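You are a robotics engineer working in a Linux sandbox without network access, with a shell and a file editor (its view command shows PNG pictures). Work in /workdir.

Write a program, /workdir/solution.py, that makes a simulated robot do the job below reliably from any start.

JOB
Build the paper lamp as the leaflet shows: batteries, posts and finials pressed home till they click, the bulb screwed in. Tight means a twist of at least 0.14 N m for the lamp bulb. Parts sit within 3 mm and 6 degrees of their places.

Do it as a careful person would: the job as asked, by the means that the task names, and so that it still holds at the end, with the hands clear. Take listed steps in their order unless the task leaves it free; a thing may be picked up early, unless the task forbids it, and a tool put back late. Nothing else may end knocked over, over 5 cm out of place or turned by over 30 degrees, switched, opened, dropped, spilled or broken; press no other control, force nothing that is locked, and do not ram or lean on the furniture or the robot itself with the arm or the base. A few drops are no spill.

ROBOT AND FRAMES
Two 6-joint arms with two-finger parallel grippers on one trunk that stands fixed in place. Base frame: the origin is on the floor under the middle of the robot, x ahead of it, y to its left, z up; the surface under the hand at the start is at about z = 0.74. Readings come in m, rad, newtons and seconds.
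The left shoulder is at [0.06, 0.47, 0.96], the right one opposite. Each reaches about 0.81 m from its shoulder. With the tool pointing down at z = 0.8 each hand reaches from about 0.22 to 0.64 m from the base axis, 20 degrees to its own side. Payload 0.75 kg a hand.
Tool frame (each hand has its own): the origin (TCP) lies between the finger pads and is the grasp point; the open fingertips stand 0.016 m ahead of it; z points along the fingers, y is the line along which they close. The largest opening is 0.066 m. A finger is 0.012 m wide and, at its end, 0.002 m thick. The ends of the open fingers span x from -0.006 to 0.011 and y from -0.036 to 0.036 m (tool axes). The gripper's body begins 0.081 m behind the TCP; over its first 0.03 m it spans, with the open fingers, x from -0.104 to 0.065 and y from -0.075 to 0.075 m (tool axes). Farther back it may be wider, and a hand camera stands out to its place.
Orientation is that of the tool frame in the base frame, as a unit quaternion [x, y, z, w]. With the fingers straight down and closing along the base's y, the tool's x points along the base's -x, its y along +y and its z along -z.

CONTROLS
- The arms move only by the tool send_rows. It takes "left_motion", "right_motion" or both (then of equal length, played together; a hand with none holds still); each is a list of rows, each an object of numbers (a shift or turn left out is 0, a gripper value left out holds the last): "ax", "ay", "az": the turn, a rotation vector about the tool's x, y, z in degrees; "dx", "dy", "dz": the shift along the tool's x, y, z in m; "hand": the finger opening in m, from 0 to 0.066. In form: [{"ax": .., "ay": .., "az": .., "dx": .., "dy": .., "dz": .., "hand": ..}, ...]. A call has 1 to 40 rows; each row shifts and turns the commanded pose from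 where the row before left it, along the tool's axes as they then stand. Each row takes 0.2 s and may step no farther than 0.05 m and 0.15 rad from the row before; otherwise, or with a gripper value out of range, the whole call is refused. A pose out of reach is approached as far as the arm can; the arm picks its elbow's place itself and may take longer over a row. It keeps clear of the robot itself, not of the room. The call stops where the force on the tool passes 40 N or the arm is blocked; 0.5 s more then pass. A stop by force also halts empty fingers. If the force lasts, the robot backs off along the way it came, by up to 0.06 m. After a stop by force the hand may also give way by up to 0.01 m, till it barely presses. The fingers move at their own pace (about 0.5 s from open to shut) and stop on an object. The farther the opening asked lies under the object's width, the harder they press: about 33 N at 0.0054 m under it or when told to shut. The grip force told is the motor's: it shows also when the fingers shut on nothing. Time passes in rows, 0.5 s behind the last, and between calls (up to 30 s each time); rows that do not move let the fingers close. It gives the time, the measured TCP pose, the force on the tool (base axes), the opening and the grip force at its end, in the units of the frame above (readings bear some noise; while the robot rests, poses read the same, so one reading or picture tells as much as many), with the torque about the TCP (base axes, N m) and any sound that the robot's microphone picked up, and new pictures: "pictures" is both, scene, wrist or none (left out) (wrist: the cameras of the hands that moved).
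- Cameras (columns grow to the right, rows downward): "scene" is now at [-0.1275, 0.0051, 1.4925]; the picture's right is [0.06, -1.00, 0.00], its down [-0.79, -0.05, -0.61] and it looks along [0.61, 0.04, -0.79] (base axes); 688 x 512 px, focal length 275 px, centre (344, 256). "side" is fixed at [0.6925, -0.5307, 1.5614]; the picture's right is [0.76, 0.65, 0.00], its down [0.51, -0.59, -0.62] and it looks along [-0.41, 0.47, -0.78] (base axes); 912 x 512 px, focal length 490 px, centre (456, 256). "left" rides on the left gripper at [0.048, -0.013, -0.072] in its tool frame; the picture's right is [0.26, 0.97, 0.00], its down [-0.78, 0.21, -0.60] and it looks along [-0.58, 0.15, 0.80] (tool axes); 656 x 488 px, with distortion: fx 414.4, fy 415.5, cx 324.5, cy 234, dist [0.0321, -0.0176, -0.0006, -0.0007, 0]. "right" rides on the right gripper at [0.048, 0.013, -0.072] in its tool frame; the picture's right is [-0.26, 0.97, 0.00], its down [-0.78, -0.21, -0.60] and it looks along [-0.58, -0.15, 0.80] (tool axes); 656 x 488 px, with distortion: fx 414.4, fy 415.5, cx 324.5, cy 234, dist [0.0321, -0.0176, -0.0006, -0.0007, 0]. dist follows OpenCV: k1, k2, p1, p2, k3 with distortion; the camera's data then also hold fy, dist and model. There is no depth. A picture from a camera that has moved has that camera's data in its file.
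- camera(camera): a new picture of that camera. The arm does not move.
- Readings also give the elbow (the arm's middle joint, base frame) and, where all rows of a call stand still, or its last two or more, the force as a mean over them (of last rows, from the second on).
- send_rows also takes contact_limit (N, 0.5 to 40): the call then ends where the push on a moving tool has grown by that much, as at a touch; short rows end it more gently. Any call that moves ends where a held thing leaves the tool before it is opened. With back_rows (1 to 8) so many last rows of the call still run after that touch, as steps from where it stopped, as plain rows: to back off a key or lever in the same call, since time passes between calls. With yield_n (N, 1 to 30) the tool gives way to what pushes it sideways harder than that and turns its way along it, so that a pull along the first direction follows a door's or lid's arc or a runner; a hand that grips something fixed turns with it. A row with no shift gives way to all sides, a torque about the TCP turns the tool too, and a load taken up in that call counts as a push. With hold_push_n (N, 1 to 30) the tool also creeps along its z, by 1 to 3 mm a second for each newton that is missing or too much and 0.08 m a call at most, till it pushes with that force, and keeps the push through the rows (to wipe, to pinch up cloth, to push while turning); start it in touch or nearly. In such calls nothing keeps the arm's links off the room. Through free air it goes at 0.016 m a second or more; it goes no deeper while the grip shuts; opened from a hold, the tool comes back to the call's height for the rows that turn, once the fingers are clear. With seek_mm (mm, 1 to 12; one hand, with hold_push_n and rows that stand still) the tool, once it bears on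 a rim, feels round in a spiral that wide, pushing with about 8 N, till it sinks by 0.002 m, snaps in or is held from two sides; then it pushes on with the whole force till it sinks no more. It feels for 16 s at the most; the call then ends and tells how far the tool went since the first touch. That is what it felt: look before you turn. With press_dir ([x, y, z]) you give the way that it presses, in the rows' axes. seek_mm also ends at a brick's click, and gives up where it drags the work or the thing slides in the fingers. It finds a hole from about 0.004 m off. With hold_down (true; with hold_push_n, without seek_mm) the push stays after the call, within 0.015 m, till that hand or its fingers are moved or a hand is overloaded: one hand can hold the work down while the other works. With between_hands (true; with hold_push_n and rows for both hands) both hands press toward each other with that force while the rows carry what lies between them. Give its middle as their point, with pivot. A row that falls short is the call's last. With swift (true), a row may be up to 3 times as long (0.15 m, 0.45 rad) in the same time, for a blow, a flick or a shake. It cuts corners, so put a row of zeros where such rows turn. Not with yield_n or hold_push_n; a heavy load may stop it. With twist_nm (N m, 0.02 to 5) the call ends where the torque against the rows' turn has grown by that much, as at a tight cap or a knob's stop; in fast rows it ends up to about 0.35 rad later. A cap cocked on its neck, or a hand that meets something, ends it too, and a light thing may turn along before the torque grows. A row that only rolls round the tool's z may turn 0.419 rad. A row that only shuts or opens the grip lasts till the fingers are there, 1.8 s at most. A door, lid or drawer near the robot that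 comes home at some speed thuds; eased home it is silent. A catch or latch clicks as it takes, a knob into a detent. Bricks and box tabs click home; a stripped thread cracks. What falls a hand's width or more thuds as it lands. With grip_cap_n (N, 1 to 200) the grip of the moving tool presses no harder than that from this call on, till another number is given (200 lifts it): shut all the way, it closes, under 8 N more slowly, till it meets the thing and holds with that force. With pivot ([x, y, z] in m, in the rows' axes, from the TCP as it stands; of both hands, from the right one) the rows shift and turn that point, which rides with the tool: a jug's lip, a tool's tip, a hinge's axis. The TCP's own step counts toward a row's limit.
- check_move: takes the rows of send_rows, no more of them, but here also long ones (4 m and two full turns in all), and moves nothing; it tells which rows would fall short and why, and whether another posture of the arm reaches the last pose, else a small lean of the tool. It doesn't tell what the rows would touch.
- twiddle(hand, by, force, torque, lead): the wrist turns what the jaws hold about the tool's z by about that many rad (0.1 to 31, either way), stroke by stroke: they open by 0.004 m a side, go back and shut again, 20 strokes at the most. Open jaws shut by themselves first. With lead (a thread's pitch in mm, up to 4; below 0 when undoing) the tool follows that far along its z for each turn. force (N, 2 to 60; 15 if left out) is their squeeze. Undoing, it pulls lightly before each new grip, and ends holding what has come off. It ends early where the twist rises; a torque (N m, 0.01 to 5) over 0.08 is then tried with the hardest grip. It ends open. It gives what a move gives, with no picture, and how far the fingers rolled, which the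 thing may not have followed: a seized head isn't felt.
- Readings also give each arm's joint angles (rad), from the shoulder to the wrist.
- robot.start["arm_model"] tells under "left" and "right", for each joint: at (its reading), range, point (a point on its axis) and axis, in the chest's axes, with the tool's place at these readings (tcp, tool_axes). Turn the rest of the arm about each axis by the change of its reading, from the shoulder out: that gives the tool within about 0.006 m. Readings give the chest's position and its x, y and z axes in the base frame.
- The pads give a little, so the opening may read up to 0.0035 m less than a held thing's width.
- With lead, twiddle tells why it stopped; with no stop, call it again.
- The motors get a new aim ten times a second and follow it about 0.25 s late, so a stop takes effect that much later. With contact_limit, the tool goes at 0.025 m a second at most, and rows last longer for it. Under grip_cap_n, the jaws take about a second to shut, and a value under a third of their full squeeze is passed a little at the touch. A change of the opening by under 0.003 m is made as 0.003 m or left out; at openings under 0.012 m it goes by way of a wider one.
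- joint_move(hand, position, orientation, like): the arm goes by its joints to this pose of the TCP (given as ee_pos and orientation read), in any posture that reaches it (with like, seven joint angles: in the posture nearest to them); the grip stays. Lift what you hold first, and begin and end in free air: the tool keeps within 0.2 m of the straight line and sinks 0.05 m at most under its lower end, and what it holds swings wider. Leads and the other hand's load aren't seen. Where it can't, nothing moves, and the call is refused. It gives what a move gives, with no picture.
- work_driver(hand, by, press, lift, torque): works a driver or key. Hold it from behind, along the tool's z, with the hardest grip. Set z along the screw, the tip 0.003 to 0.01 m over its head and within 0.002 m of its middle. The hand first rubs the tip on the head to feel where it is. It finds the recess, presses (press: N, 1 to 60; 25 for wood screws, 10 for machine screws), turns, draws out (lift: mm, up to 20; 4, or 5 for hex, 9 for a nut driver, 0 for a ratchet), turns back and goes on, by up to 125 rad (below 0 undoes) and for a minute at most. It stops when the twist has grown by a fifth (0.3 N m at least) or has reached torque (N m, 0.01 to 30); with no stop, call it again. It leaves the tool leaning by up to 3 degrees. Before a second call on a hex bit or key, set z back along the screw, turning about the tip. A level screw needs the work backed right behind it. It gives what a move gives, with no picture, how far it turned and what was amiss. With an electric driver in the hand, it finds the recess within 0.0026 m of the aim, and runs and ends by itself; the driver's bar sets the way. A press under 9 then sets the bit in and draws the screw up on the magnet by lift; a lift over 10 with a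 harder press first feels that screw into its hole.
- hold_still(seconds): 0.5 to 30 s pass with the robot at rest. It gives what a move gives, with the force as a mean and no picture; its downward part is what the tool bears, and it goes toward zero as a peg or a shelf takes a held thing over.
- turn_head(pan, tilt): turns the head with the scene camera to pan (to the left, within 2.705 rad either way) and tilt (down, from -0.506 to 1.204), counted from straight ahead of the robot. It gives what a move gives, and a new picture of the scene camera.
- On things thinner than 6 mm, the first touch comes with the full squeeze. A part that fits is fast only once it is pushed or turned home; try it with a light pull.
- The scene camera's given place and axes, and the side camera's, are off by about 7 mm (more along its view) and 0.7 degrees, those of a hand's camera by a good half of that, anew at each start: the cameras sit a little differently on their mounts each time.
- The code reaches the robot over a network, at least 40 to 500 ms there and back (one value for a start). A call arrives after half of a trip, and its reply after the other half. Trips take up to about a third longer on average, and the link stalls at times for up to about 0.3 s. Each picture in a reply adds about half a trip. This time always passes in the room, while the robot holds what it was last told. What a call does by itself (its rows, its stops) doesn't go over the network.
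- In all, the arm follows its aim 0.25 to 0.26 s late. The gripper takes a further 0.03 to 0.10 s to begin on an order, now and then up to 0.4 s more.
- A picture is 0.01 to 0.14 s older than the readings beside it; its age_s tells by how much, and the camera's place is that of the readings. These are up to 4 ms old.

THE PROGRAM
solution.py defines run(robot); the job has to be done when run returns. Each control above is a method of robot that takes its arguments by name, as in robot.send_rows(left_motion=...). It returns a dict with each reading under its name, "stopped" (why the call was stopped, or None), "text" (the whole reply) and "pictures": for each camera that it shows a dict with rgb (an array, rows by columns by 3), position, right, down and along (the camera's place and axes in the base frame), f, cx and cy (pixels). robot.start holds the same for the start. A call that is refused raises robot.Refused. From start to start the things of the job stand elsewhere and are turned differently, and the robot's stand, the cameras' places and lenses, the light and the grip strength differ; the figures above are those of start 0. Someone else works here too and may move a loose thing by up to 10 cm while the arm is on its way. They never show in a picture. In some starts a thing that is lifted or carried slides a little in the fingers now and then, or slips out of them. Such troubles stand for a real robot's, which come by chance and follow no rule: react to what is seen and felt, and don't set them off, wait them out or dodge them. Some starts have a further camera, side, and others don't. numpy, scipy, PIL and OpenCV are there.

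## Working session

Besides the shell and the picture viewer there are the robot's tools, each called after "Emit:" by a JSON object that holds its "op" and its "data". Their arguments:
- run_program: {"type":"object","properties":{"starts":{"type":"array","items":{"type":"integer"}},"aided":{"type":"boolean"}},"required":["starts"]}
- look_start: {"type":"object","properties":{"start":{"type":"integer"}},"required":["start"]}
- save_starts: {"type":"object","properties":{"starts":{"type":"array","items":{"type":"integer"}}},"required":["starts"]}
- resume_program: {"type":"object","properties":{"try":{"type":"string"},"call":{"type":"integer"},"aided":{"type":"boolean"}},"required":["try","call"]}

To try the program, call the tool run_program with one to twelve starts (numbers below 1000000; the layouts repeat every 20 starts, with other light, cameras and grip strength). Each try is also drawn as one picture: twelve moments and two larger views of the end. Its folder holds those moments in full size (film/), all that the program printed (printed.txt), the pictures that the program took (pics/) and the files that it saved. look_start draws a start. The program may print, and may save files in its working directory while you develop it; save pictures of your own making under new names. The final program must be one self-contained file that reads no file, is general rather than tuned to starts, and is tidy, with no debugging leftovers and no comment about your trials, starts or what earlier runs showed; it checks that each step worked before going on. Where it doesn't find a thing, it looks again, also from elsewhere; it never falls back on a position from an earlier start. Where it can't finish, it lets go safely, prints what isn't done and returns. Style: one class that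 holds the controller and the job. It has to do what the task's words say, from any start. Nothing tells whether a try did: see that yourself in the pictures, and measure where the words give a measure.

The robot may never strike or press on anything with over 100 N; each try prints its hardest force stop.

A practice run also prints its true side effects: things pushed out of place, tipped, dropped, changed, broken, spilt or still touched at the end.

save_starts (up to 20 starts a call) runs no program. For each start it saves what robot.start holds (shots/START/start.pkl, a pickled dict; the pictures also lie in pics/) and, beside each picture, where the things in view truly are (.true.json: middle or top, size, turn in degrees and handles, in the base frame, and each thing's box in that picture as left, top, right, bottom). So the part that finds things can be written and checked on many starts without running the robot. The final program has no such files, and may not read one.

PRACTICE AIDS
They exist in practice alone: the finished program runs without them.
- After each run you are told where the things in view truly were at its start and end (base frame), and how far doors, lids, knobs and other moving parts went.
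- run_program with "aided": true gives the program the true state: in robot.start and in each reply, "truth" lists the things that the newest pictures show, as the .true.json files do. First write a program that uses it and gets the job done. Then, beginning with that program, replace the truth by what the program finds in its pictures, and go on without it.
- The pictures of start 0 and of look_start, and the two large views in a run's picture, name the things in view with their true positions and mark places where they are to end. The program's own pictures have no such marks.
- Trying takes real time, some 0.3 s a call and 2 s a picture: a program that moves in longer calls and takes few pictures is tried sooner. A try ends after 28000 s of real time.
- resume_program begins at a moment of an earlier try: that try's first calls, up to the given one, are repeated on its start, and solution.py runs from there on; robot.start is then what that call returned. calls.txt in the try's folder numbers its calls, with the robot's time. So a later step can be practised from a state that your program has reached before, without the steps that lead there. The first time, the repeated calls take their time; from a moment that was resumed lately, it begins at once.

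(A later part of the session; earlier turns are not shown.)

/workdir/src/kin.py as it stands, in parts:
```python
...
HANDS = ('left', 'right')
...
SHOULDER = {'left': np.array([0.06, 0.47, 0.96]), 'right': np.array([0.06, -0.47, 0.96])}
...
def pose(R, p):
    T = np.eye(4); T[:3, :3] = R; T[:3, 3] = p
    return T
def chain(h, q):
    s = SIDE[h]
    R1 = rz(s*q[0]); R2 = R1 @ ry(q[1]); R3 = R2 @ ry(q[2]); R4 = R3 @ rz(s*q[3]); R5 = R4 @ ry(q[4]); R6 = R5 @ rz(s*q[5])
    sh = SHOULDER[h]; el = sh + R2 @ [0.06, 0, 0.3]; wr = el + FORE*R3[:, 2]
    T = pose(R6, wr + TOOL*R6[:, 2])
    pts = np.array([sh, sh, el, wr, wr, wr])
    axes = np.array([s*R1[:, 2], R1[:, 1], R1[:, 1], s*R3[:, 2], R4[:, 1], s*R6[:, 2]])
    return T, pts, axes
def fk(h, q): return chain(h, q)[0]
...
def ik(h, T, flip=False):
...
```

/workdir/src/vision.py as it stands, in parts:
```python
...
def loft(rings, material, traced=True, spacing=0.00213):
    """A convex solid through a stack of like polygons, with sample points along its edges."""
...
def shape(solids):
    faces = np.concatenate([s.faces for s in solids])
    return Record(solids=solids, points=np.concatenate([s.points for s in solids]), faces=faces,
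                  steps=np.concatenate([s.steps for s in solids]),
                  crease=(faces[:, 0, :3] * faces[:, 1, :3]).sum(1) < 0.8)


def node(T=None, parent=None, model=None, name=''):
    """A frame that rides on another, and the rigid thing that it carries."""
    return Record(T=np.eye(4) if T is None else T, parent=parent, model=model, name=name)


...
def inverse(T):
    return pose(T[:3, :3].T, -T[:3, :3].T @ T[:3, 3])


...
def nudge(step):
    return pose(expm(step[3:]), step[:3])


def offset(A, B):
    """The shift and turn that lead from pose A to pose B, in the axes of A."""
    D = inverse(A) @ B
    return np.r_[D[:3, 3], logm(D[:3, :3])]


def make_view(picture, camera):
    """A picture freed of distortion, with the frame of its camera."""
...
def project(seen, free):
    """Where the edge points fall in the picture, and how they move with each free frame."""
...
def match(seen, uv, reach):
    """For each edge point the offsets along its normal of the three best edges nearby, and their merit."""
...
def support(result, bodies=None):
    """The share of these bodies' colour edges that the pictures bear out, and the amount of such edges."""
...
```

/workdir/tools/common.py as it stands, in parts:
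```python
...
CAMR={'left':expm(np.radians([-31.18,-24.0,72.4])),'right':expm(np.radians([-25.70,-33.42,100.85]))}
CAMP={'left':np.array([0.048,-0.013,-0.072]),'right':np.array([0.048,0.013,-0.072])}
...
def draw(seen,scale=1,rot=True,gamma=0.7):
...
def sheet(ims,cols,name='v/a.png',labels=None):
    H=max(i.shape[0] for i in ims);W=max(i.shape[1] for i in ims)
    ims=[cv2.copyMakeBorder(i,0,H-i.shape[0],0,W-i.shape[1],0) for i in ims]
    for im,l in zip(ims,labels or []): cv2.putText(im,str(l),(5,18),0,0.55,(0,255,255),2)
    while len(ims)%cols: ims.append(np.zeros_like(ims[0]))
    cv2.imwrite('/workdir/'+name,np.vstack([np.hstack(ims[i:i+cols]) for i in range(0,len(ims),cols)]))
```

```bash
cd /workdir; cat > /tmp/t.py <<'E'
exec(open('tools/common.py').read())
from scipy.optimize import least_squares
p,V=pickle.load(open('ba.pkl','rb'))
def grav(h,q):
    T,pts,ax=chain(h,q); tau=np.zeros(6)
    for m,pt,n in((0.8,pts[0]*.3+pts[2]*.7,2),(0.9,pts[2]*.4+pts[3]*.6,3),(0.9,T[:3,3]-0.12*T[:3,2]-0.015*T[:3,0],6)):
        for j in range(n): tau[j]+=ax[j]@np.cross(pt-pts[j],[0,0,-9.81*m])
    return tau
for run in('005_start0','005_start5'):
  for h in HANDS:
    W=[w for w in V if w['run']==run and w['h']==h]
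    for w in W: w['qr']=ik(h,w['T0']); w['g']=grav(h,w['qr']); w['e']=ik(h,w['cmd'])-w['qr']
    for mode in('off','off+g','off+g+e'):
        sig=np.r_[[.04]*6,[.02]*3,[.003]*3,[.003]*3,[.005]*3,[.005]*6,[.3]*6]
        if 'g' not in mode: sig[18:24]=1e-9
        if '+e' not in mode: sig[24:]=1e-9
        def res(z,raw=False):
            x=z*sig; out=[]
            for w in W:
                T=fk(h,w['qr']+x[:6]+x[18:24]*w['g']+x[24:]*w['e']); T[:3,3]-=SHOULDER[h]; T=nudge(x[6:12])@T; T[:3,3]+=SHOULDER[h]
                T=T@nudge(x[12:18]); d=offset(T,w['T']); out.append(d)
            out=np.array(out)
            return out if raw else np.r_[(out/([.0005]*3+[.003]*3)).ravel(),z]
        z=least_squares(res,np.zeros(30)).x; x=z*sig; r=res(z,True)
        print(run,h,mode,'rms',(r.std(0)[:3]*1e3).round(2),np.degrees(r.std(0)[3:]).round(2))
        if mode!='off': print('    dq',np.degrees(x[:6]).round(2),'base',(x[6:12]*1e3).round(1),'cam',(x[12:18]*1e3).round(1),'g',(x[18:24]*1e3).round(1),'e',x[24:].round(2))
E
python3 /tmp/t.py
```

```text
005_start0 left off rms [0.22 0.31 0.42] [0.1  0.14 0.06]
005_start0 left off+g rms [0.2  0.26 0.34] [0.1  0.13 0.07]
    dq [-1.05 -0.52 -0.37  3.08  1.5   1.06] base [ 4.1  1.9 -0.7  1.5  3.1  0.1] cam [-0.8  0.5  1.1 -5.3  3.3 -0.3] g [-0.   0.3  2.2 -2.9 -6.3  0.3] e [0. 0. 0. 0. 0. 0.]
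005_start0 left off+g+e rms [0.2  0.26 0.34] [0.09 0.12 0.06]
    dq [-1.06 -0.54 -0.45  3.08  1.55  1.06] base [ 4.1  1.9 -0.9  1.5  3.1  0.1] cam [-0.8  0.5  1.1 -5.3  3.2 -0.3] g [ 0.   0.3  2.4 -2.8 -6.1  0.3] e [0.04 0.   0.02 0.01 0.04 0.1 ]
005_start0 right off rms [0.25 0.31 0.4 ] [0.09 0.1  0.06]
005_start0 right off+g rms [0.25 0.31 0.4 ] [0.09 0.1  0.06]
    dq [ 0.62  0.09 -0.25 -1.98  0.59 -1.6 ] base [ 2.1  1.   0.7 -4.1 -0.6  0.1] cam [-5.2 -2.3  3.  -1.8 -4.  -0.4] g [-0.   0.   1.2 -0.7 -1.4 -0. ] e [0. 0. 0. 0. 0. 0.]
005_start0 right off+g+e rms [0.25 0.3  0.39] [0.09 0.1  0.05]
    dq [ 0.62  0.09 -0.18 -1.98  0.59 -1.6 ] base [ 2.   0.9  0.8 -4.  -0.6  0.1] cam [-5.2 -2.3  3.1 -1.9 -3.7 -0.4] g [-0.   0.1  0.8 -0.9 -1.4  0. ] e [ 0.03  0.   -0.03 -0.06 -0.01  0.06]
005_start5 left off rms [0.17 0.42 0.38] [0.11 0.12 0.05]
005_start5 left off+g rms [0.16 0.4  0.32] [0.11 0.11 0.05]
    dq [-0.57 -0.3  -0.37  1.72 -1.14 -1.15] base [-2.8 -0.3  0.3  4.  -0.   0.1] cam [ 3.6  4.  -3.9 -6.3 -8.1  0.3] g [ 0.   0.2  2.7 -3.8 -4.1  0.1] e [0. 0. 0. 0. 0. 0.]
005_start5 left off+g+e rms [0.14 0.39 0.3 ] [0.11 0.11 0.05]
    dq [-0.58 -0.27 -0.39  1.71 -1.16 -1.14] base [-2.9 -0.3  0.5  4.   0.1  0.1] cam [ 3.6  4.  -3.8 -6.3 -7.9  0.3] g [-0.   0.2  2.8 -4.3 -3.9  0. ] e [ 0.07  0.   -0.02 -0.04 -0.02  0.01]
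005_start5 right off rms [0.55 0.32 0.4 ] [0.09 0.11 0.06]
005_start5 right off+g rms [0.53 0.32 0.4 ] [0.08 0.11 0.06]
    dq [-0.72  0.2  -0.13  2.42 -0.15 -1.87] base [ 1.9 -2.5  3.5 -1.1  1.  -0.1] cam [ 1.9 -2.5 -5.5 -4.5 -6.1 -0.5] g [-0.  -0.2  1.3  1.4 -1.7 -0.1] e [0. 0. 0. 0. 0. 0.]
005_start5 right off+g+e rms [0.49 0.31 0.4 ] [0.08 0.11 0.06]
    dq [-0.71  0.2  -0.05  2.42 -0.17 -1.86] base [ 1.9 -2.6  3.3 -1.   0.9 -0.1] cam [ 2.  -2.4 -5.7 -4.5 -6.  -0.5] g [-0.  -0.2  0.9  1.5 -1.9 -0. ] e [-0.12 -0.01 -0.01 -0.01 -0.03 -0.08]
```

```bash
cd /workdir; cat > tools/fingerfit.py <<'E'
exec(open('tools/common.py').read()); exec(open('src/model0.py').read())
def finger_solids(f,s):
    f=Record(**f)
    def ring(x0,x1,y0,y1,z): return [(x0,s*y0,z),(x1,s*y0,z),(x1,s*y1,z),(x0,s*y1,z)]
    return [loft([ring(f.tx0,f.tx1,f.ty0,f.ty,f.tz),ring(f.bx0,f.bx1,f.by0,f.by1,-0.025)],'finger',spacing=0.000713),
            loft([ring(f.bx0-0.001,f.bx1+0.001,f.by0-0.0005,f.by1+0.001,-0.0249),ring(-0.029,0.034,f.by0-0.001,0.021,-0.06),ring(-0.029,0.034,f.by0-0.001,0.021,-0.08)],'finger',traced=False)]
f=dict(tx0=-0.003,tx1=0.007,ty=0.002,tz=0.016,bx0=-0.017,bx1=0.022,by0=0.002,by1=0.013,ty0=0.0)
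G=[]
for s in range(20):
    st=pickle.load(open(f'shots/{s}/start.pkl','rb'))
    for h in HANDS: G.append(Record(h=h,name=f'{s}',X0=pose(CAMR[h],CAMP[h]),sig=[.0025]*3+[.0045]*3,pics=[(st['pictures'][h],st[h+'_grip_width'])]))
HE={('005_start0','left'):[-0.8,0.5,1.1,-5.3,3.3,-0.3],('005_start0','right'):[-5.2,-2.3,3.,-1.8,-4.,-0.4],('005_start5','left'):[3.6,4.,-3.9,-6.3,-8.1,0.3],('005_start5','right'):[1.9,-2.5,-5.5,-4.5,-6.1,-0.5]}
for (run,h),x in HE.items():
    L=pickle.load(open(f'runs/{run}/log.pkl','rb'))
    G.append(Record(h=h,name=run,X0=pose(CAMR[h],CAMP[h]),sig=[.0025]*3+[.0045]*3,he=x,pics=[(e['pictures'][h],e[h+'_grip_width']) for e in L if e['tag']=='finger' and e['h']==h and e[h+'_grip_width']>0.01]))
    print([w for _,w in G[-1].pics])
names=list(f)
for g in G: g.cam=node(g.X0.copy())
for it,reach in enumerate((14,10,7,5,3,2,2)):
    M={s:shape(finger_solids(f,s)) for s in(-1,1)}
    D={s:np.stack([(shape(finger_solids({**f,k:f[k]+1e-8},s)).points-M[s].points)/1e-8 for k in names],-1) for s in(-1,1)}
    H=np.eye(len(names))/0.005**2; b=np.zeros(len(names)); sup=[]
    for g in G:
        scenes=[]
        for pic,w in g.pics:
            fing=[node(pose(np.eye(3),[0,s*w/2,0]),None,M[s]) for s in(-1,1)]
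            scenes.append((make_view(pic,g.cam),fing,fing))
        if it<4: g.cam.T=g.X0.copy()
        cov=np.diag(g.sig)**2
        r=fit(scenes,[g.cam],cov,coarse=it<4,reaches=(10,6,4) if it<4 else (3,)); sup.append(support(r)[0]); g.r=r
        As=[];Bs=[];ys=[];ws=[]
        for seen in r.sights:
            uv,J=project(seen,[g.cam]+seen.bodies); place,merit=match(seen,uv,reach)
            A=np.einsum('ni,nia->na',seen.normal,J)
            Dd=np.where((seen.body==0)[:,None,None],D[-1][seen.index],D[1][seen.index])
            Bs.append(np.einsum('ni,nip->np',A[:,6:9]+A[:,12:15],Dd)); As.append(A[:,:6])
            tr=merit/(1+(place/(reach*0.6))**2)**2; c=tr.argmax(1); ar=np.arange(len(c)); ws.append(0.25*seen.weight*tr[ar,c]*seen.differs); ys.append(place[ar,c])
        A,B,y,wt=map(np.concatenate,(As,Bs,ys,ws)); Pi=np.linalg.inv(cov)
        AA=np.linalg.inv((A.T*wt)@A+Pi); AB=(A.T*wt)@B
        H+=(B.T*wt)@B-AB.T@AA@AB; b+=(B.T*wt)@y-AB.T@AA@((A.T*wt)@y-Pi@offset(g.X0,g.cam.T))
    d=np.linalg.solve(H,b)
    for k,x in zip(names,d): f[k]+=x
    print(it,np.mean(sup).round(3),np.min(sup).round(3),' '.join(f'{k}={f[k]*1e3:.2f}' for k in f))
for h in HANDS:
    d=np.array([offset(np.eye(4),g.cam.T@inverse(g.X0)) for g in G if g.h==h])*1e3; print(h,d.mean(0).round(1),d.std(0).round(1))
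for g in G[-4:]: print(g.name,g.h,(offset(np.eye(4),g.cam.T@inverse(g.X0))*1e3).round(1),g.he,np.sqrt(np.diag(g.r.covariance))*1e3)
sheet([draw(s,0.9) for g in (G[-3],G[-2]) for s in g.r.sights],3)
E
python3 tools/fingerfit.py
cat > /tmp/t.py <<'E'
exec(open('tools/common.py').read())
import matplotlib; matplotlib.use('Agg'); import matplotlib.pyplot as plt
E
python3 /tmp/t.py 2>&1 | tail -1
```

```text
[0.066, 0.04, 0.02]
[0.066, 0.04, 0.02]
[0.066, 0.04, 0.02]
[0.066, 0.04, 0.02]
0 0.23 0.147 tx0=-2.70 tx1=7.65 ty=0.11 tz=17.21 bx0=-16.22 bx1=20.75 by0=3.46 by1=13.71 ty0=0.24
1 0.542 0.36 tx0=-1.76 tx1=8.80 ty=-0.74 tz=16.39 bx0=-15.68 bx1=19.21 by0=3.83 by1=15.72 ty0=0.17
2 0.633 0.424 tx0=-1.33 tx1=8.99 ty=-0.99 tz=16.85 bx0=-15.83 bx1=17.02 by0=3.95 by1=19.31 ty0=0.04
3 0.867 0.708 tx0=-1.43 tx1=8.94 ty=-0.34 tz=16.62 bx0=-15.90 bx1=16.76 by0=3.96 by1=19.66 ty0=0.05
4 0.868 0.705 tx0=-1.49 tx1=8.88 ty=0.37 tz=16.14 bx0=-15.94 bx1=16.74 by0=3.97 by1=19.77 ty0=0.04
5 0.86 0.715 tx0=-1.47 tx1=8.71 ty=1.11 tz=15.92 bx0=-15.96 bx1=16.71 by0=3.98 by1=19.81 ty0=0.01
6 0.867 0.722 tx0=-1.46 tx1=8.59 ty=1.56 tz=15.87 bx0=-15.98 bx1=16.72 by0=3.99 by1=19.75 ty0=-0.01
left [ 0.2  0.8 -0.  -1.9  0.9 -1.6] [3.1 2.7 3.3 3.1 3.8 4.1]
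right [-0.2 -0.1  0.1 -0.9 -0.6  0.3] [3.7 2.3 4.9 3.  2.7 5.6]
005_start0 left [-0.7  0.8  1.2 -3.8  7.   5.8] [-0.8, 0.5, 1.1, -5.3, 3.3, -0.3] [0.222  0.1687 0.1581 2.0835 2.3755 0.884 ]
005_start0 right [ -4.9  -2.5   1.8  -2.6  -0.8 -10.6] [-5.2, -2.3, 3.0, -1.8, -4.0, -0.4] [0.1814 0.1388 0.119  1.7912 1.9935 0.7679]
005_start5 left [ 3.6  4.2 -3.6 -4.9 -3.9 -3.6] [3.6, 4.0, -3.9, -6.3, -8.1, 0.3] [0.247  0.1805 0.1663 2.1453 2.4576 0.898 ]
005_start5 right [ 2.2 -2.7 -7.2 -5.1 -2.   5.7] [1.9, -2.5, -5.5, -4.5, -6.1, -0.5] [0.2565 0.1858 0.1601 2.1106 2.4937 0.9416]
ModuleNotFoundError: No module named 'matplotlib'
```

View /workdir/v/a.png

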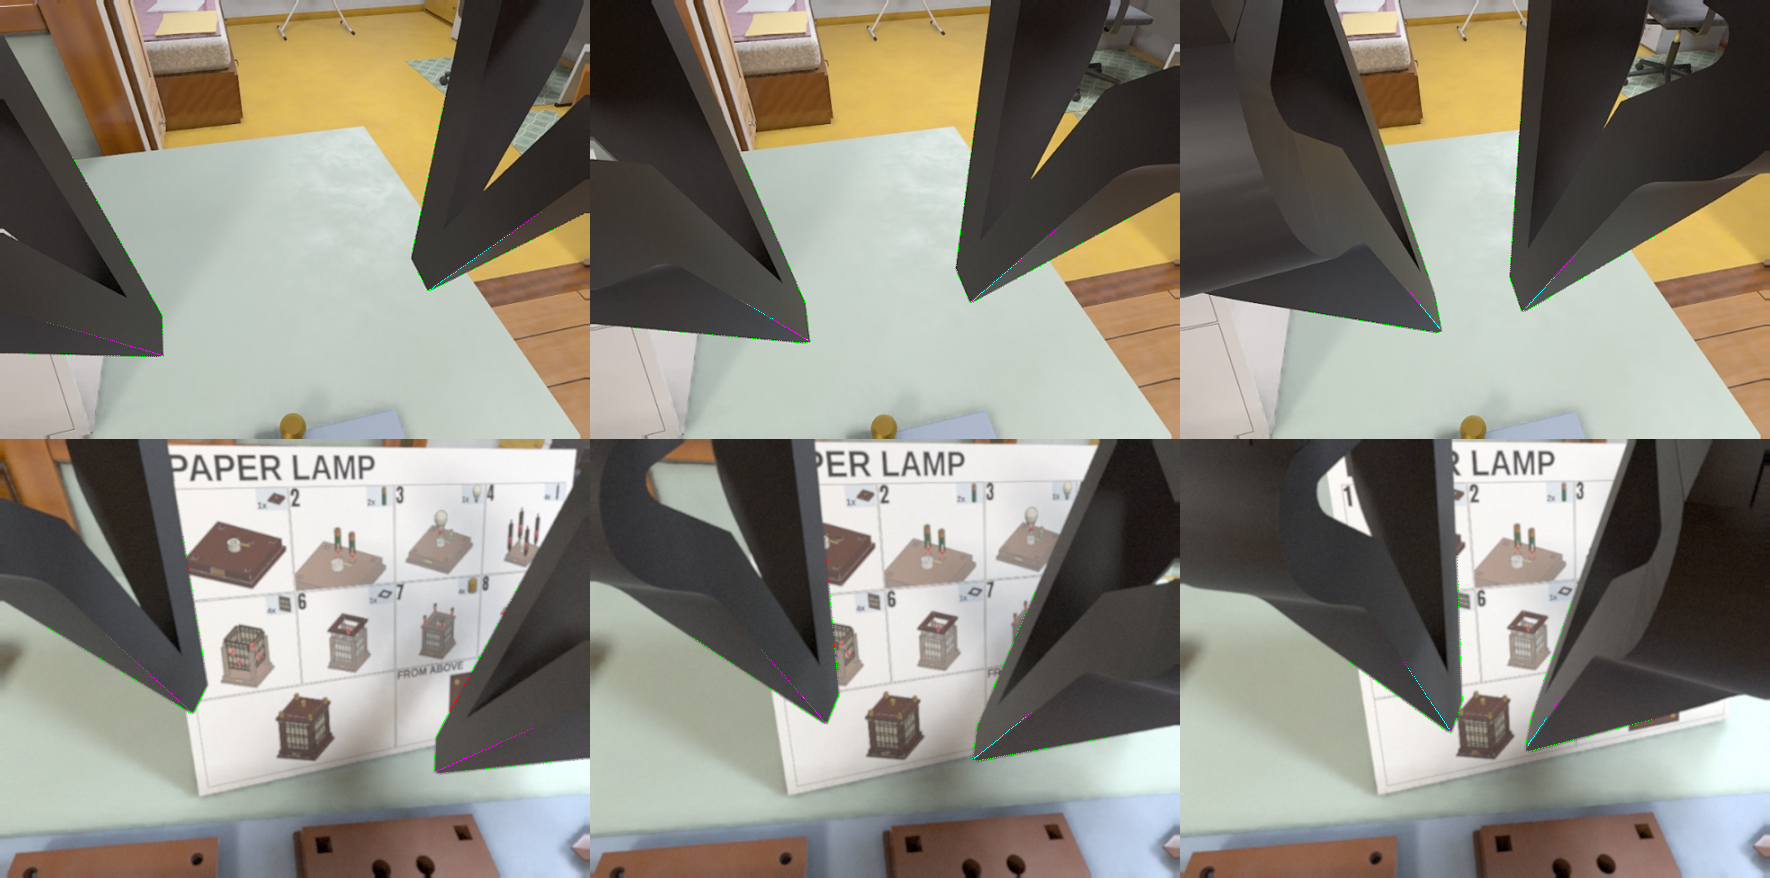

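```bash
cd /workdir; ls; ls src tools runs; cat src/kin.py
```

```text
ba.pkl
pics
runs
shots
solution.py
src
start0
tools
v
runs:
002_start1
003_start0
004_start0
004_start1
004_start2
004_start3
005_start0
005_start5

src:
dev.py
exp1.py
exp2.py
kin.py
model0.py
vision.py

tools:
ba.py
common.py
crop.py
fingerfit.py
logtile.py
sheet0.py
tile.py
zoom.py
import numpy as np
from scipy.spatial.transform import Rotation as Rot

HANDS = ('left', 'right')
SIDE = {'left': -1.0, 'right': 1.0}
SHOULDER = {'left': np.array([0.06, 0.47, 0.96]), 'right': np.array([0.06, -0.47, 0.96])}
UPPER, UPPER_TILT, FORE, TOOL = np.hypot(0.3, 0.06), np.arctan2(0.06, 0.3), 0.3, 0.1997
Q_LOW = np.array([-3.05, -1.81, 0.035, -3.05, -1.83, -3.05])
Q_HIGH = np.array([3.05, 1.22, 3.10, 3.05, 2.19, 3.05])
DOWN = np.diag([-1.0, 1.0, -1.0])
def rx(a):
    c, s = np.cos(a), np.sin(a)
    return np.array([[1, 0, 0], [0, c, -s], [0, s, c]])
def ry(a):
    c, s = np.cos(a), np.sin(a)
    return np.array([[c, 0, s], [0, 1, 0], [-s, 0, c]])
def rz(a):
    c, s = np.cos(a), np.sin(a)
    return np.array([[c, -s, 0], [s, c, 0], [0, 0, 1]])
def expm(v): return Rot.from_rotvec(v).as_matrix()
def logm(R): return Rot.from_matrix(R).as_rotvec()
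def pose(R, p):
    T = np.eye(4); T[:3, :3] = R; T[:3, 3] = p
    return T
def chain(h, q):
    s = SIDE[h]
    R1 = rz(s*q[0]); R2 = R1 @ ry(q[1]); R3 = R2 @ ry(q[2]); R4 = R3 @ rz(s*q[3]); R5 = R4 @ ry(q[4]); R6 = R5 @ rz(s*q[5])
    sh = SHOULDER[h]; el = sh + R2 @ [0.06, 0, 0.3]; wr = el + FORE*R3[:, 2]
    T = pose(R6, wr + TOOL*R6[:, 2])
    pts = np.array([sh, sh, el, wr, wr, wr])
    axes = np.array([s*R1[:, 2], R1[:, 1], R1[:, 1], s*R3[:, 2], R4[:, 1], s*R6[:, 2]])
    return T, pts, axes
def fk(h, q): return chain(h, q)[0]
def jac(h, q):
    T, pts, axes = chain(h, q)
    return np.vstack([np.cross(axes, T[:3, 3]-pts).T, axes.T])
def ik(h, T, flip=False):
    s = SIDE[h]
    w = T[:3, 3] - TOOL*T[:3, 2] - SHOULDER[h]
    az = np.arctan2(w[1], w[0]); r = np.hypot(w[0], w[1]); d = np.hypot(r, w[2])
    c = (d*d - UPPER**2 - FORE**2)/(2*UPPER*FORE)
    if abs(c) > 1: return None
    bend = np.arccos(c)
    q2 = np.arctan2(r, w[2]) - np.arctan2(FORE*np.sin(bend), UPPER+FORE*c) - UPPER_TILT
    q3 = bend + UPPER_TILT
    M = (rz(az) @ ry(q2+q3)).T @ T[:3, :3]
    k = -1.0 if flip else 1.0
    return np.array([s*az, q2, q3, s*np.arctan2(k*M[1, 2], k*M[0, 2]), k*np.arccos(np.clip(M[2, 2], -1, 1)), s*np.arctan2(k*M[2, 1], -k*M[2, 0])])
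def ori(yaw=0, pitch=0, roll=0):
    return rz(np.radians(yaw)) @ ry(-np.radians(pitch)) @ DOWN @ rz(np.radians(roll))
```

```bash
cd /workdir; cat src/vision.py
```

```text
import cv2
from types import SimpleNamespace as Record

# Colour of each material as (log red/blue, log green excess, log brightness), and how far it strays.
MATERIALS = {
    'any': ((0.1, 0.02, 4.8), (0.5, 0.15, 0.7)),
    'mat': ((-0.32, 0.0, 4.8), (0.08, 0.03, 0.3)),
    'table': ((0.0, 0.07, 5.15), (0.08, 0.03, 0.25)),
    'wood': ((0.62, -0.17, 4.05), (0.25, 0.06, 0.45)),
    'pine': ((0.62, 0.02, 4.6), (0.15, 0.04, 0.4)),
    'hole': ((0.4, -0.1, 2.8), (0.4, 0.15, 0.4)),
    'white': ((0.1, 0.0, 5.2), (0.12, 0.03, 0.3)),
    'paper': ((0.25, 0.03, 4.9), (0.12, 0.03, 0.4)),
    'brass': ((1.3, 0.35, 4.3), (0.5, 0.2, 0.5)),
    'label': ((0.9, 0.25, 4.9), (0.2, 0.1, 0.3)),
    'green': ((-0.45, 0.65, 4.3), (0.25, 0.2, 0.35)),
    'copper': ((1.2, 0.05, 4.3), (0.4, 0.12, 0.5)),
    'steel': ((0.05, 0.0, 4.3), (0.2, 0.06, 0.6)),
    'finger': ((0.03, 0.0, 3.4), (0.2, 0.06, 0.35)),
}
MATERIAL = {name: i for i, name in enumerate(MATERIALS)}
COLOUR, SPREAD = (np.array(part) for part in zip(*MATERIALS.values()))


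def loft(rings, material, traced=True, spacing=0.00213):
    """A convex solid through a stack of like polygons, with sample points along its edges."""
    rings = np.asarray(rings, float)
    k, n = rings.shape[:2]
    ahead = np.roll(rings, -1, 1)
    normals = np.cross(ahead[1:] - rings[:-1], rings[1:] - ahead[:-1]).reshape(-1, 3)
    anchors = ((rings[:-1] + rings[1:] + ahead[:-1] + ahead[1:]) / 4).reshape(-1, 3)
    caps = [np.cross(rings[j] - rings[j].mean(0), ahead[j] - rings[j].mean(0)).sum(0) for j in (0, -1)]
    normals, anchors = np.vstack([normals, caps]), np.vstack([anchors, rings[[0, -1]].mean(1)])
    normals *= np.sign(((anchors - rings.mean((0, 1))) * normals).sum(1))[:, None]
    normals /= np.linalg.norm(normals, axis=1)[:, None]
    planes = np.c_[normals, -(normals * anchors).sum(1)]
    sides = np.arange((k - 1) * n).reshape(k - 1, n)
    stack = np.vstack([np.full(n, sides.size), sides, np.full(n, sides.size + 1)])
    first = np.r_[np.roll(sides, 1, 1).ravel(), stack[:-1].ravel()]
    second = np.r_[sides.ravel(), stack[1:].ravel()]
    start = np.vstack([rings[:-1].reshape(-1, 3), rings.reshape(-1, 3)])
    span = np.vstack([rings[1:].reshape(-1, 3), ahead.reshape(-1, 3)]) - start
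    length = np.linalg.norm(span, axis=1)
    count = np.ceil(length / spacing).astype(int) * traced
    edge = np.repeat(np.arange(len(count)), count)
    part = (np.arange(len(edge)) - (np.cumsum(count) - count)[edge] + 0.5) / count[edge]
    return Record(planes=planes, corners=rings.reshape(-1, 3), material=MATERIAL[material],
                  points=start[edge] + part[:, None] * span[edge], steps=span[edge] / count[edge, None],
                  faces=np.stack([planes[first[edge]], planes[second[edge]]], 1))


def rectangle(x0, x1, y0, y1, z):
    return [(x0, y0, z), (x1, y0, z), (x1, y1, z), (x0, y1, z)]


def block(x, y, sx, sy, z0, z1, material, **options):
    return loft([rectangle(x - sx / 2, x + sx / 2, y - sy / 2, y + sy / 2, z) for z in (z0, z1)], material, **options)


def lathe(x, y, profile, material, sides=24, **options):
    """A convex solid of revolution from (radius, height) pairs."""
    turn = np.arange(sides) * 2 * np.pi / sides
    grow = 2 / (1 + np.cos(np.pi / sides))
    return loft([np.c_[x + grow * r * np.cos(turn), y + grow * r * np.sin(turn), np.full(sides, z)]
                 for r, z in profile], material, **options)


def shape(solids):
    faces = np.concatenate([s.faces for s in solids])
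    return Record(solids=solids, points=np.concatenate([s.points for s in solids]), faces=faces,
                  steps=np.concatenate([s.steps for s in solids]),
                  crease=(faces[:, 0, :3] * faces[:, 1, :3]).sum(1) < 0.8)


def node(T=None, parent=None, model=None, name=''):
    """A frame that rides on another, and the rigid thing that it carries."""
    return Record(T=np.eye(4) if T is None else T, parent=parent, model=model, name=name)


def placed(frame):
    return frame.T if frame.parent is None else placed(frame.parent) @ frame.T


def rides_on(frame, carrier):
    return frame is not None and (frame is carrier or rides_on(frame.parent, carrier))


def inverse(T):
    return pose(T[:3, :3].T, -T[:3, :3].T @ T[:3, 3])


def apply(T, points):
    return np.asarray(points) @ T[:3, :3].T + T[:3, 3]


def nudge(step):
    return pose(expm(step[3:]), step[:3])


def offset(A, B):
    """The shift and turn that lead from pose A to pose B, in the axes of A."""
    D = inverse(A) @ B
    return np.r_[D[:3, 3], logm(D[:3, :3])]


def make_view(picture, camera):
    """A picture freed of distortion, with the frame of its camera."""
    rgb = picture['rgb'].astype(np.float32)
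    K = np.array([[picture['f'], 0, picture['cx']], [0, picture.get('fy', picture['f']), picture['cy']], [0, 0, 1]])
    K[:2, 2] -= 0.5
    if 'dist' in picture:
        maps = cv2.initUndistortRectifyMap(K, np.asarray(picture['dist'], float), None, K, rgb.shape[1::-1], cv2.CV_32FC1)
        rgb = cv2.remap(rgb, *maps, cv2.INTER_CUBIC, borderMode=cv2.BORDER_REPLICATE).clip(0, 255)
    r, g, b = np.log(cv2.GaussianBlur(rgb, (0, 0), 0.9) + 6).transpose(2, 0, 1)
    return Record(rgb=rgb, tone=np.dstack([r - b, g - (r + b) / 2, (r + g + b) / 3]), camera=camera,
                  f=K.diagonal()[:2].copy(), centre=K[:2, 2], size=np.array(rgb.shape[1::-1]))


def pixels(view, points):
    """Pixel places of points that are given in the camera's frame."""
    return points[..., :2] / np.maximum(points[..., 2:], 1e-4) * view.f + view.centre


def cast(view, bodies, uv):
    """Depth, material, face normal and body number of what the model shows at these pixels."""
    rays = np.c_[(uv - view.centre) / view.f, np.ones(len(uv))]
    depth, material = np.full(len(uv), 9.0), np.zeros(len(uv), int)
    normal, owner = np.zeros((len(uv), 3)), np.full(len(uv), -1)
    to_camera = inverse(placed(view.camera))
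    u, v = uv[:, 0].copy(), uv[:, 1].copy()
    for number, body in enumerate(bodies):
        T = to_camera @ placed(body)
        for solid in body.model.solids:
            corners = apply(T, solid.corners)
            if corners[:, 2].max() < 0.005:
                continue
            if corners[:, 2].min() < 0.005:
                near = np.arange(len(uv))
            else:
                outline = pixels(view, corners)
                low, high = outline.min(0), outline.max(0)
                if (high < 0).any() or (low > view.size).any():
                    continue
                near = np.flatnonzero((u >= low[0]) & (u <= high[0]) & (v >= low[1]) & (v <= high[1]))
            if not len(near):
                continue
            n = solid.planes[:, :3] @ T[:3, :3].T
            slope = rays[near] @ n.T
            reach = (n @ T[:3, 3] - solid.planes[:, 3]) / np.where(np.abs(slope) < 1e-12, 1e-12, slope)
            entries = np.where(slope < 0, reach, -9.0)
            face = entries.argmax(1)
            entry = entries[np.arange(len(near)), face]
            hit = (entry < np.where(slope < 0, 9.0, reach).min(1)) & (entry > 0) & (entry < depth[near])
            near = near[hit]
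            depth[near], material[near], normal[near], owner[near] = entry[hit], solid.material, n[face[hit]], number
    return depth, material, normal, owner


def edges(view, bodies, traced):
    """The edges of the traced bodies that the view should show, with the material on either side."""
    to_camera = inverse(placed(view.camera))
    found = []
    for number, body in enumerate(bodies):
        if not any(body is other for other in traced):
            continue
        T, model = to_camera @ placed(body), body.model
        front = model.faces @ np.r_[inverse(T)[:3, 3], 1] > 0
        index = np.flatnonzero((front[:, 0] != front[:, 1]) | (front[:, 0] & model.crease))
        points = apply(T, model.points[index])
        uv = pixels(view, points)
        along = pixels(view, points + model.steps[index] @ T[:3, :3].T) - uv
        keep = (points[:, 2] > 0.02) & (uv > 5).all(1) & (uv < view.size - 6).all(1) & (np.hypot(*along.T) > 0.25)
        found.append([a[keep] for a in (np.full(len(index), number), index, model.points[index], points, uv, along)])
    body, index, local, points, uv, along = (np.concatenate(part) for part in zip(*found))
    length = np.hypot(*along.T)
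    normal = np.c_[-along[:, 1], along[:, 0]] / length[:, None]
    shifts = (0, 1.5, -1.5, 3.5, -3.5)
    depth, material, face, owner = (a.reshape(len(shifts), len(uv), *a.shape[1:]) for a in
                                    cast(view, bodies, np.vstack([uv + s * normal for s in shifts])))
    z = points[:, 2]
    bend = (face[1] * face[2]).sum(1) < 0.75
    differs = material[1] != material[2]
    hidden = (owner[1:] != body) & (depth[1:] < z - 0.012)
    keep = (depth[0] > z - 0.0008) & ~hidden.any(0) & (differs | bend | (np.abs(depth[1] - depth[2]) > 0.008))
    keep &= (owner[1] == body) | (owner[2] == body)
    wide = (material[3] == material[1]) & (material[4] == material[2])
    weight = np.minimum(length / 4, 1.0) * np.where(differs, 1.0, 0.4) * np.where(wide, 1.0, 0.5)
    gap = COLOUR[material[1]] - COLOUR[material[2]]
    probe = gap / (SPREAD[material[1]] ** 2 + SPREAD[material[2]] ** 2)
    probe /= np.maximum((probe * gap).sum(1), 1e-9)[:, None]
    return Record(view=view, bodies=bodies, body=body[keep], index=index[keep], local=local[keep], normal=normal[keep],
                  weight=weight[keep], probe=probe[keep], differs=differs[keep], sides=material[1:3, keep].T)


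def project(seen, free):
    """Where the edge points fall in the picture, and how they move with each free frame."""
    view = seen.view
    world = np.zeros((len(seen.body), 3))
    for number in np.unique(seen.body):
        world[seen.body == number] = apply(placed(seen.bodies[number]), seen.local[seen.body == number])
    C = placed(view.camera)
    points = apply(inverse(C), world)
    z = np.maximum(points[:, 2], 1e-3)
    lens = (C[:3, :2].T[None] - (points[:, :2] / z[:, None])[:, :, None] * C[:3, 2]) * (view.f / z[:, None])[:, :, None]
    J = np.zeros((len(z), 2, 6 * len(free)))
    for k, frame in enumerate(free):
        sign = np.array([rides_on(b, frame) for b in seen.bodies], float)[seen.body] - rides_on(view.camera, frame)
        F = placed(frame)
        J[:, :, 6 * k:6 * k + 3] = lens @ F[:3, :3]
        J[:, :, 6 * k + 3:6 * k + 6] = np.cross((world - F[:3, 3])[:, None], lens) @ F[:3, :3]
        J[:, :, 6 * k:6 * k + 6] *= sign[:, None, None]
    return pixels(view, points), J


def sample(image, uv):
    """The image at any array of pixel places."""
    flat = uv.reshape(-1, 2).astype(np.float32)
    rows = np.pad(flat, ((0, -len(flat) % 1024), (0, 0))).reshape(-1, 1024, 2)
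    if not len(flat):
        return np.zeros(uv.shape[:-1] + image.shape[2:], np.float32)
    values = cv2.remap(image, rows, None, cv2.INTER_LINEAR, borderMode=cv2.BORDER_REPLICATE)
    return values.reshape(-1, *image.shape[2:])[:len(flat)].reshape(uv.shape[:-1] + image.shape[2:])


def contrast(tone, uv, normal, probe, reach):
    """How much of the expected change of colour is there across edges at these places, from 0 to 1."""
    change = sample(tone, uv + reach * normal) - sample(tone, uv - reach * normal)
    return np.clip((change * probe).sum(-1), -0.3, 0.8) / 0.8


def match(seen, uv, reach):
    """For each edge point the offsets along its normal of the three best edges nearby, and their merit."""
    t = np.arange(-reach - 2.5, reach + 2.6, 0.5)
    line = uv[:, None] + t[None, :, None] * seen.normal[:, None]
    side = np.c_[seen.normal[:, 1], -seen.normal[:, 0]][:, None] * 1.2
    rgb = sum(sample(seen.view.rgb, line + k * side) for k in (-1, 0, 1)) / 3
    tone = sample(seen.view.tone, line)
    slope = np.linalg.norm(rgb[:, 3:] + rgb[:, 2:-1] - rgb[:, 1:-2] - rgb[:, :-3], axis=2)
    slope = (slope[:, 1:] + slope[:, :-1])[:, 2:-2] / 4
    level = rgb[:, 4:-4].mean(2)
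    agree = ((tone[:, 8:] - tone[:, :-8]) * seen.probe[:, None]).sum(2)
    merit = np.clip((slope - 2.5) / (0.1 * level + 5), 0, 1)
    merit *= np.where(seen.differs[:, None], np.clip((agree - 0.08) / 0.35, 0, 1), 0.8)
    before, here, after = slope[:, :-2], slope[:, 1:-1], slope[:, 2:]
    merit = merit[:, 1:-1] * ((here > before) & (here >= after))
    merit *= np.sqrt(np.minimum(here / (0.6 * (here * (merit > 0)).max(1, keepdims=True) + 1e-6), 1))
    place = t[5:-5] + 0.25 * (before - after) / np.minimum(before - 2 * here + after, -1e-6)
    best = np.argsort(-merit, 1)[:, :3]
    return np.take_along_axis(np.where(merit > 0, place, 0), best, 1), np.take_along_axis(merit, best, 1)


def search(sights, free, covariance, rng):
    """Moves the free frames to the best match of colour edges within their uncertainty."""
    parts = []
    for seen in sights:
        pick = np.flatnonzero(seen.differs)
        uv, J = project(seen, free)
        pick = pick[np.abs(J[pick]).sum((1, 2)) > 0]
        if len(pick):
            pick = rng.choice(pick, min(len(pick), 350), replace=False, p=seen.weight[pick] / seen.weight[pick].sum())
            parts.append((seen, pick, uv[pick], J[pick]))
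    if not parts:
        return
    root = np.linalg.cholesky(covariance)
    moves = np.concatenate([J @ root for *_, J in parts])
    strength, axes = np.linalg.eigh(np.einsum('nia,nib->ab', moves, moves) / len(moves))
    size = np.sqrt(np.maximum(strength, 1e-9))
    best, width = np.zeros((1, len(size))), np.ones(len(size)) * 1.3
    for blur in (9.0, 5.0, 3.0, 2.0, 1.5):
        if blur > 2 and size.max() < 0.8 * blur:
            continue
        trials = np.vstack([best, best[rng.integers(len(best), size=500)] + rng.normal(size=(500, len(size))) * width])
        score = -0.003 * (trials ** 2).sum(1)
        for seen, pick, uv, J in parts:
            tone = cv2.GaussianBlur(seen.view.tone, (0, 0), blur / 2)
            places = uv + (trials @ (J @ root @ axes).reshape(-1, len(size)).T).reshape(len(trials), -1, 2)
            score += contrast(tone, places, seen.normal[pick], seen.probe[pick], blur).sum(1) / len(moves)
        best, width = trials[np.argsort(-score)[:6]], np.minimum(0.6 * blur / size, 0.5)
    step = root @ axes @ best[0]
    for k, frame in enumerate(free):
        frame.T = frame.T @ nudge(step[6 * k:6 * k + 6])


def fit(scenes, free, covariance, coarse=True, reaches=(6, 4, 2.5)):
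    """Fits the free frames to the pictures. Each scene is (view, bodies in it, bodies whose edges count)."""
    start = [frame.T.copy() for frame in free]
    prior = np.linalg.inv(covariance)
    if coarse:
        search([edges(*scene) for scene in scenes], free, covariance, np.random.default_rng(0))
    for turn, reach in enumerate(reaches):
        if turn != 1:
            sights = [edges(*scene) for scene in scenes]
        rows, places, merits, weights = [], [], [], []
        for seen in sights:
            uv, J = project(seen, free)
            place, merit = match(seen, uv, reach)
            rows.append(np.einsum('ni,nia->na', seen.normal, J))
            places.append(place), merits.append(merit), weights.append(seen.weight)
        A, place, merit, weight = (np.concatenate(part) for part in (rows, places, merits, weights))
        drift = np.concatenate([offset(T, frame.T) for T, frame in zip(start, free)])
        step, every = np.zeros(len(drift)), np.arange(len(A))
        for scale in np.geomspace(reach * 0.6, max(reach * 0.25, 0.7), 8):
            error = place - (A @ step)[:, None]
            trust = merit / (1 + (error / scale) ** 2) ** 2
            choice = trust.argmax(1)
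            w = weight * trust[every, choice] * 0.25
            information = (A.T * w) @ A + prior
            step = np.linalg.solve(information, (A.T * w) @ place[every, choice] - prior @ drift)
        for k, frame in enumerate(free):
            frame.T = frame.T @ nudge(step[6 * k:6 * k + 6])
    miss = place[every, choice] - A @ step
    good = merit[every, choice] * (np.abs(miss) < 1.3)
    for seen, part in zip(sights, np.split(np.c_[miss, good], np.cumsum([len(s.body) for s in sights])[:-1])):
        seen.miss, seen.good = part.T
    return Record(sights=sights, covariance=np.linalg.inv(information))


def support(result, bodies=None):
    """The share of these bodies' colour edges that the pictures bear out, and the amount of such edges."""
    total = found = 0.0
    for seen in result.sights:
        chosen = np.array([bodies is None or any(b is other for other in bodies) for b in seen.bodies])[seen.body]
        weight = seen.weight * chosen * seen.differs
        total, found = total + weight.sum(), found + weight @ seen.good
    return found / max(total, 1e-9), total
```

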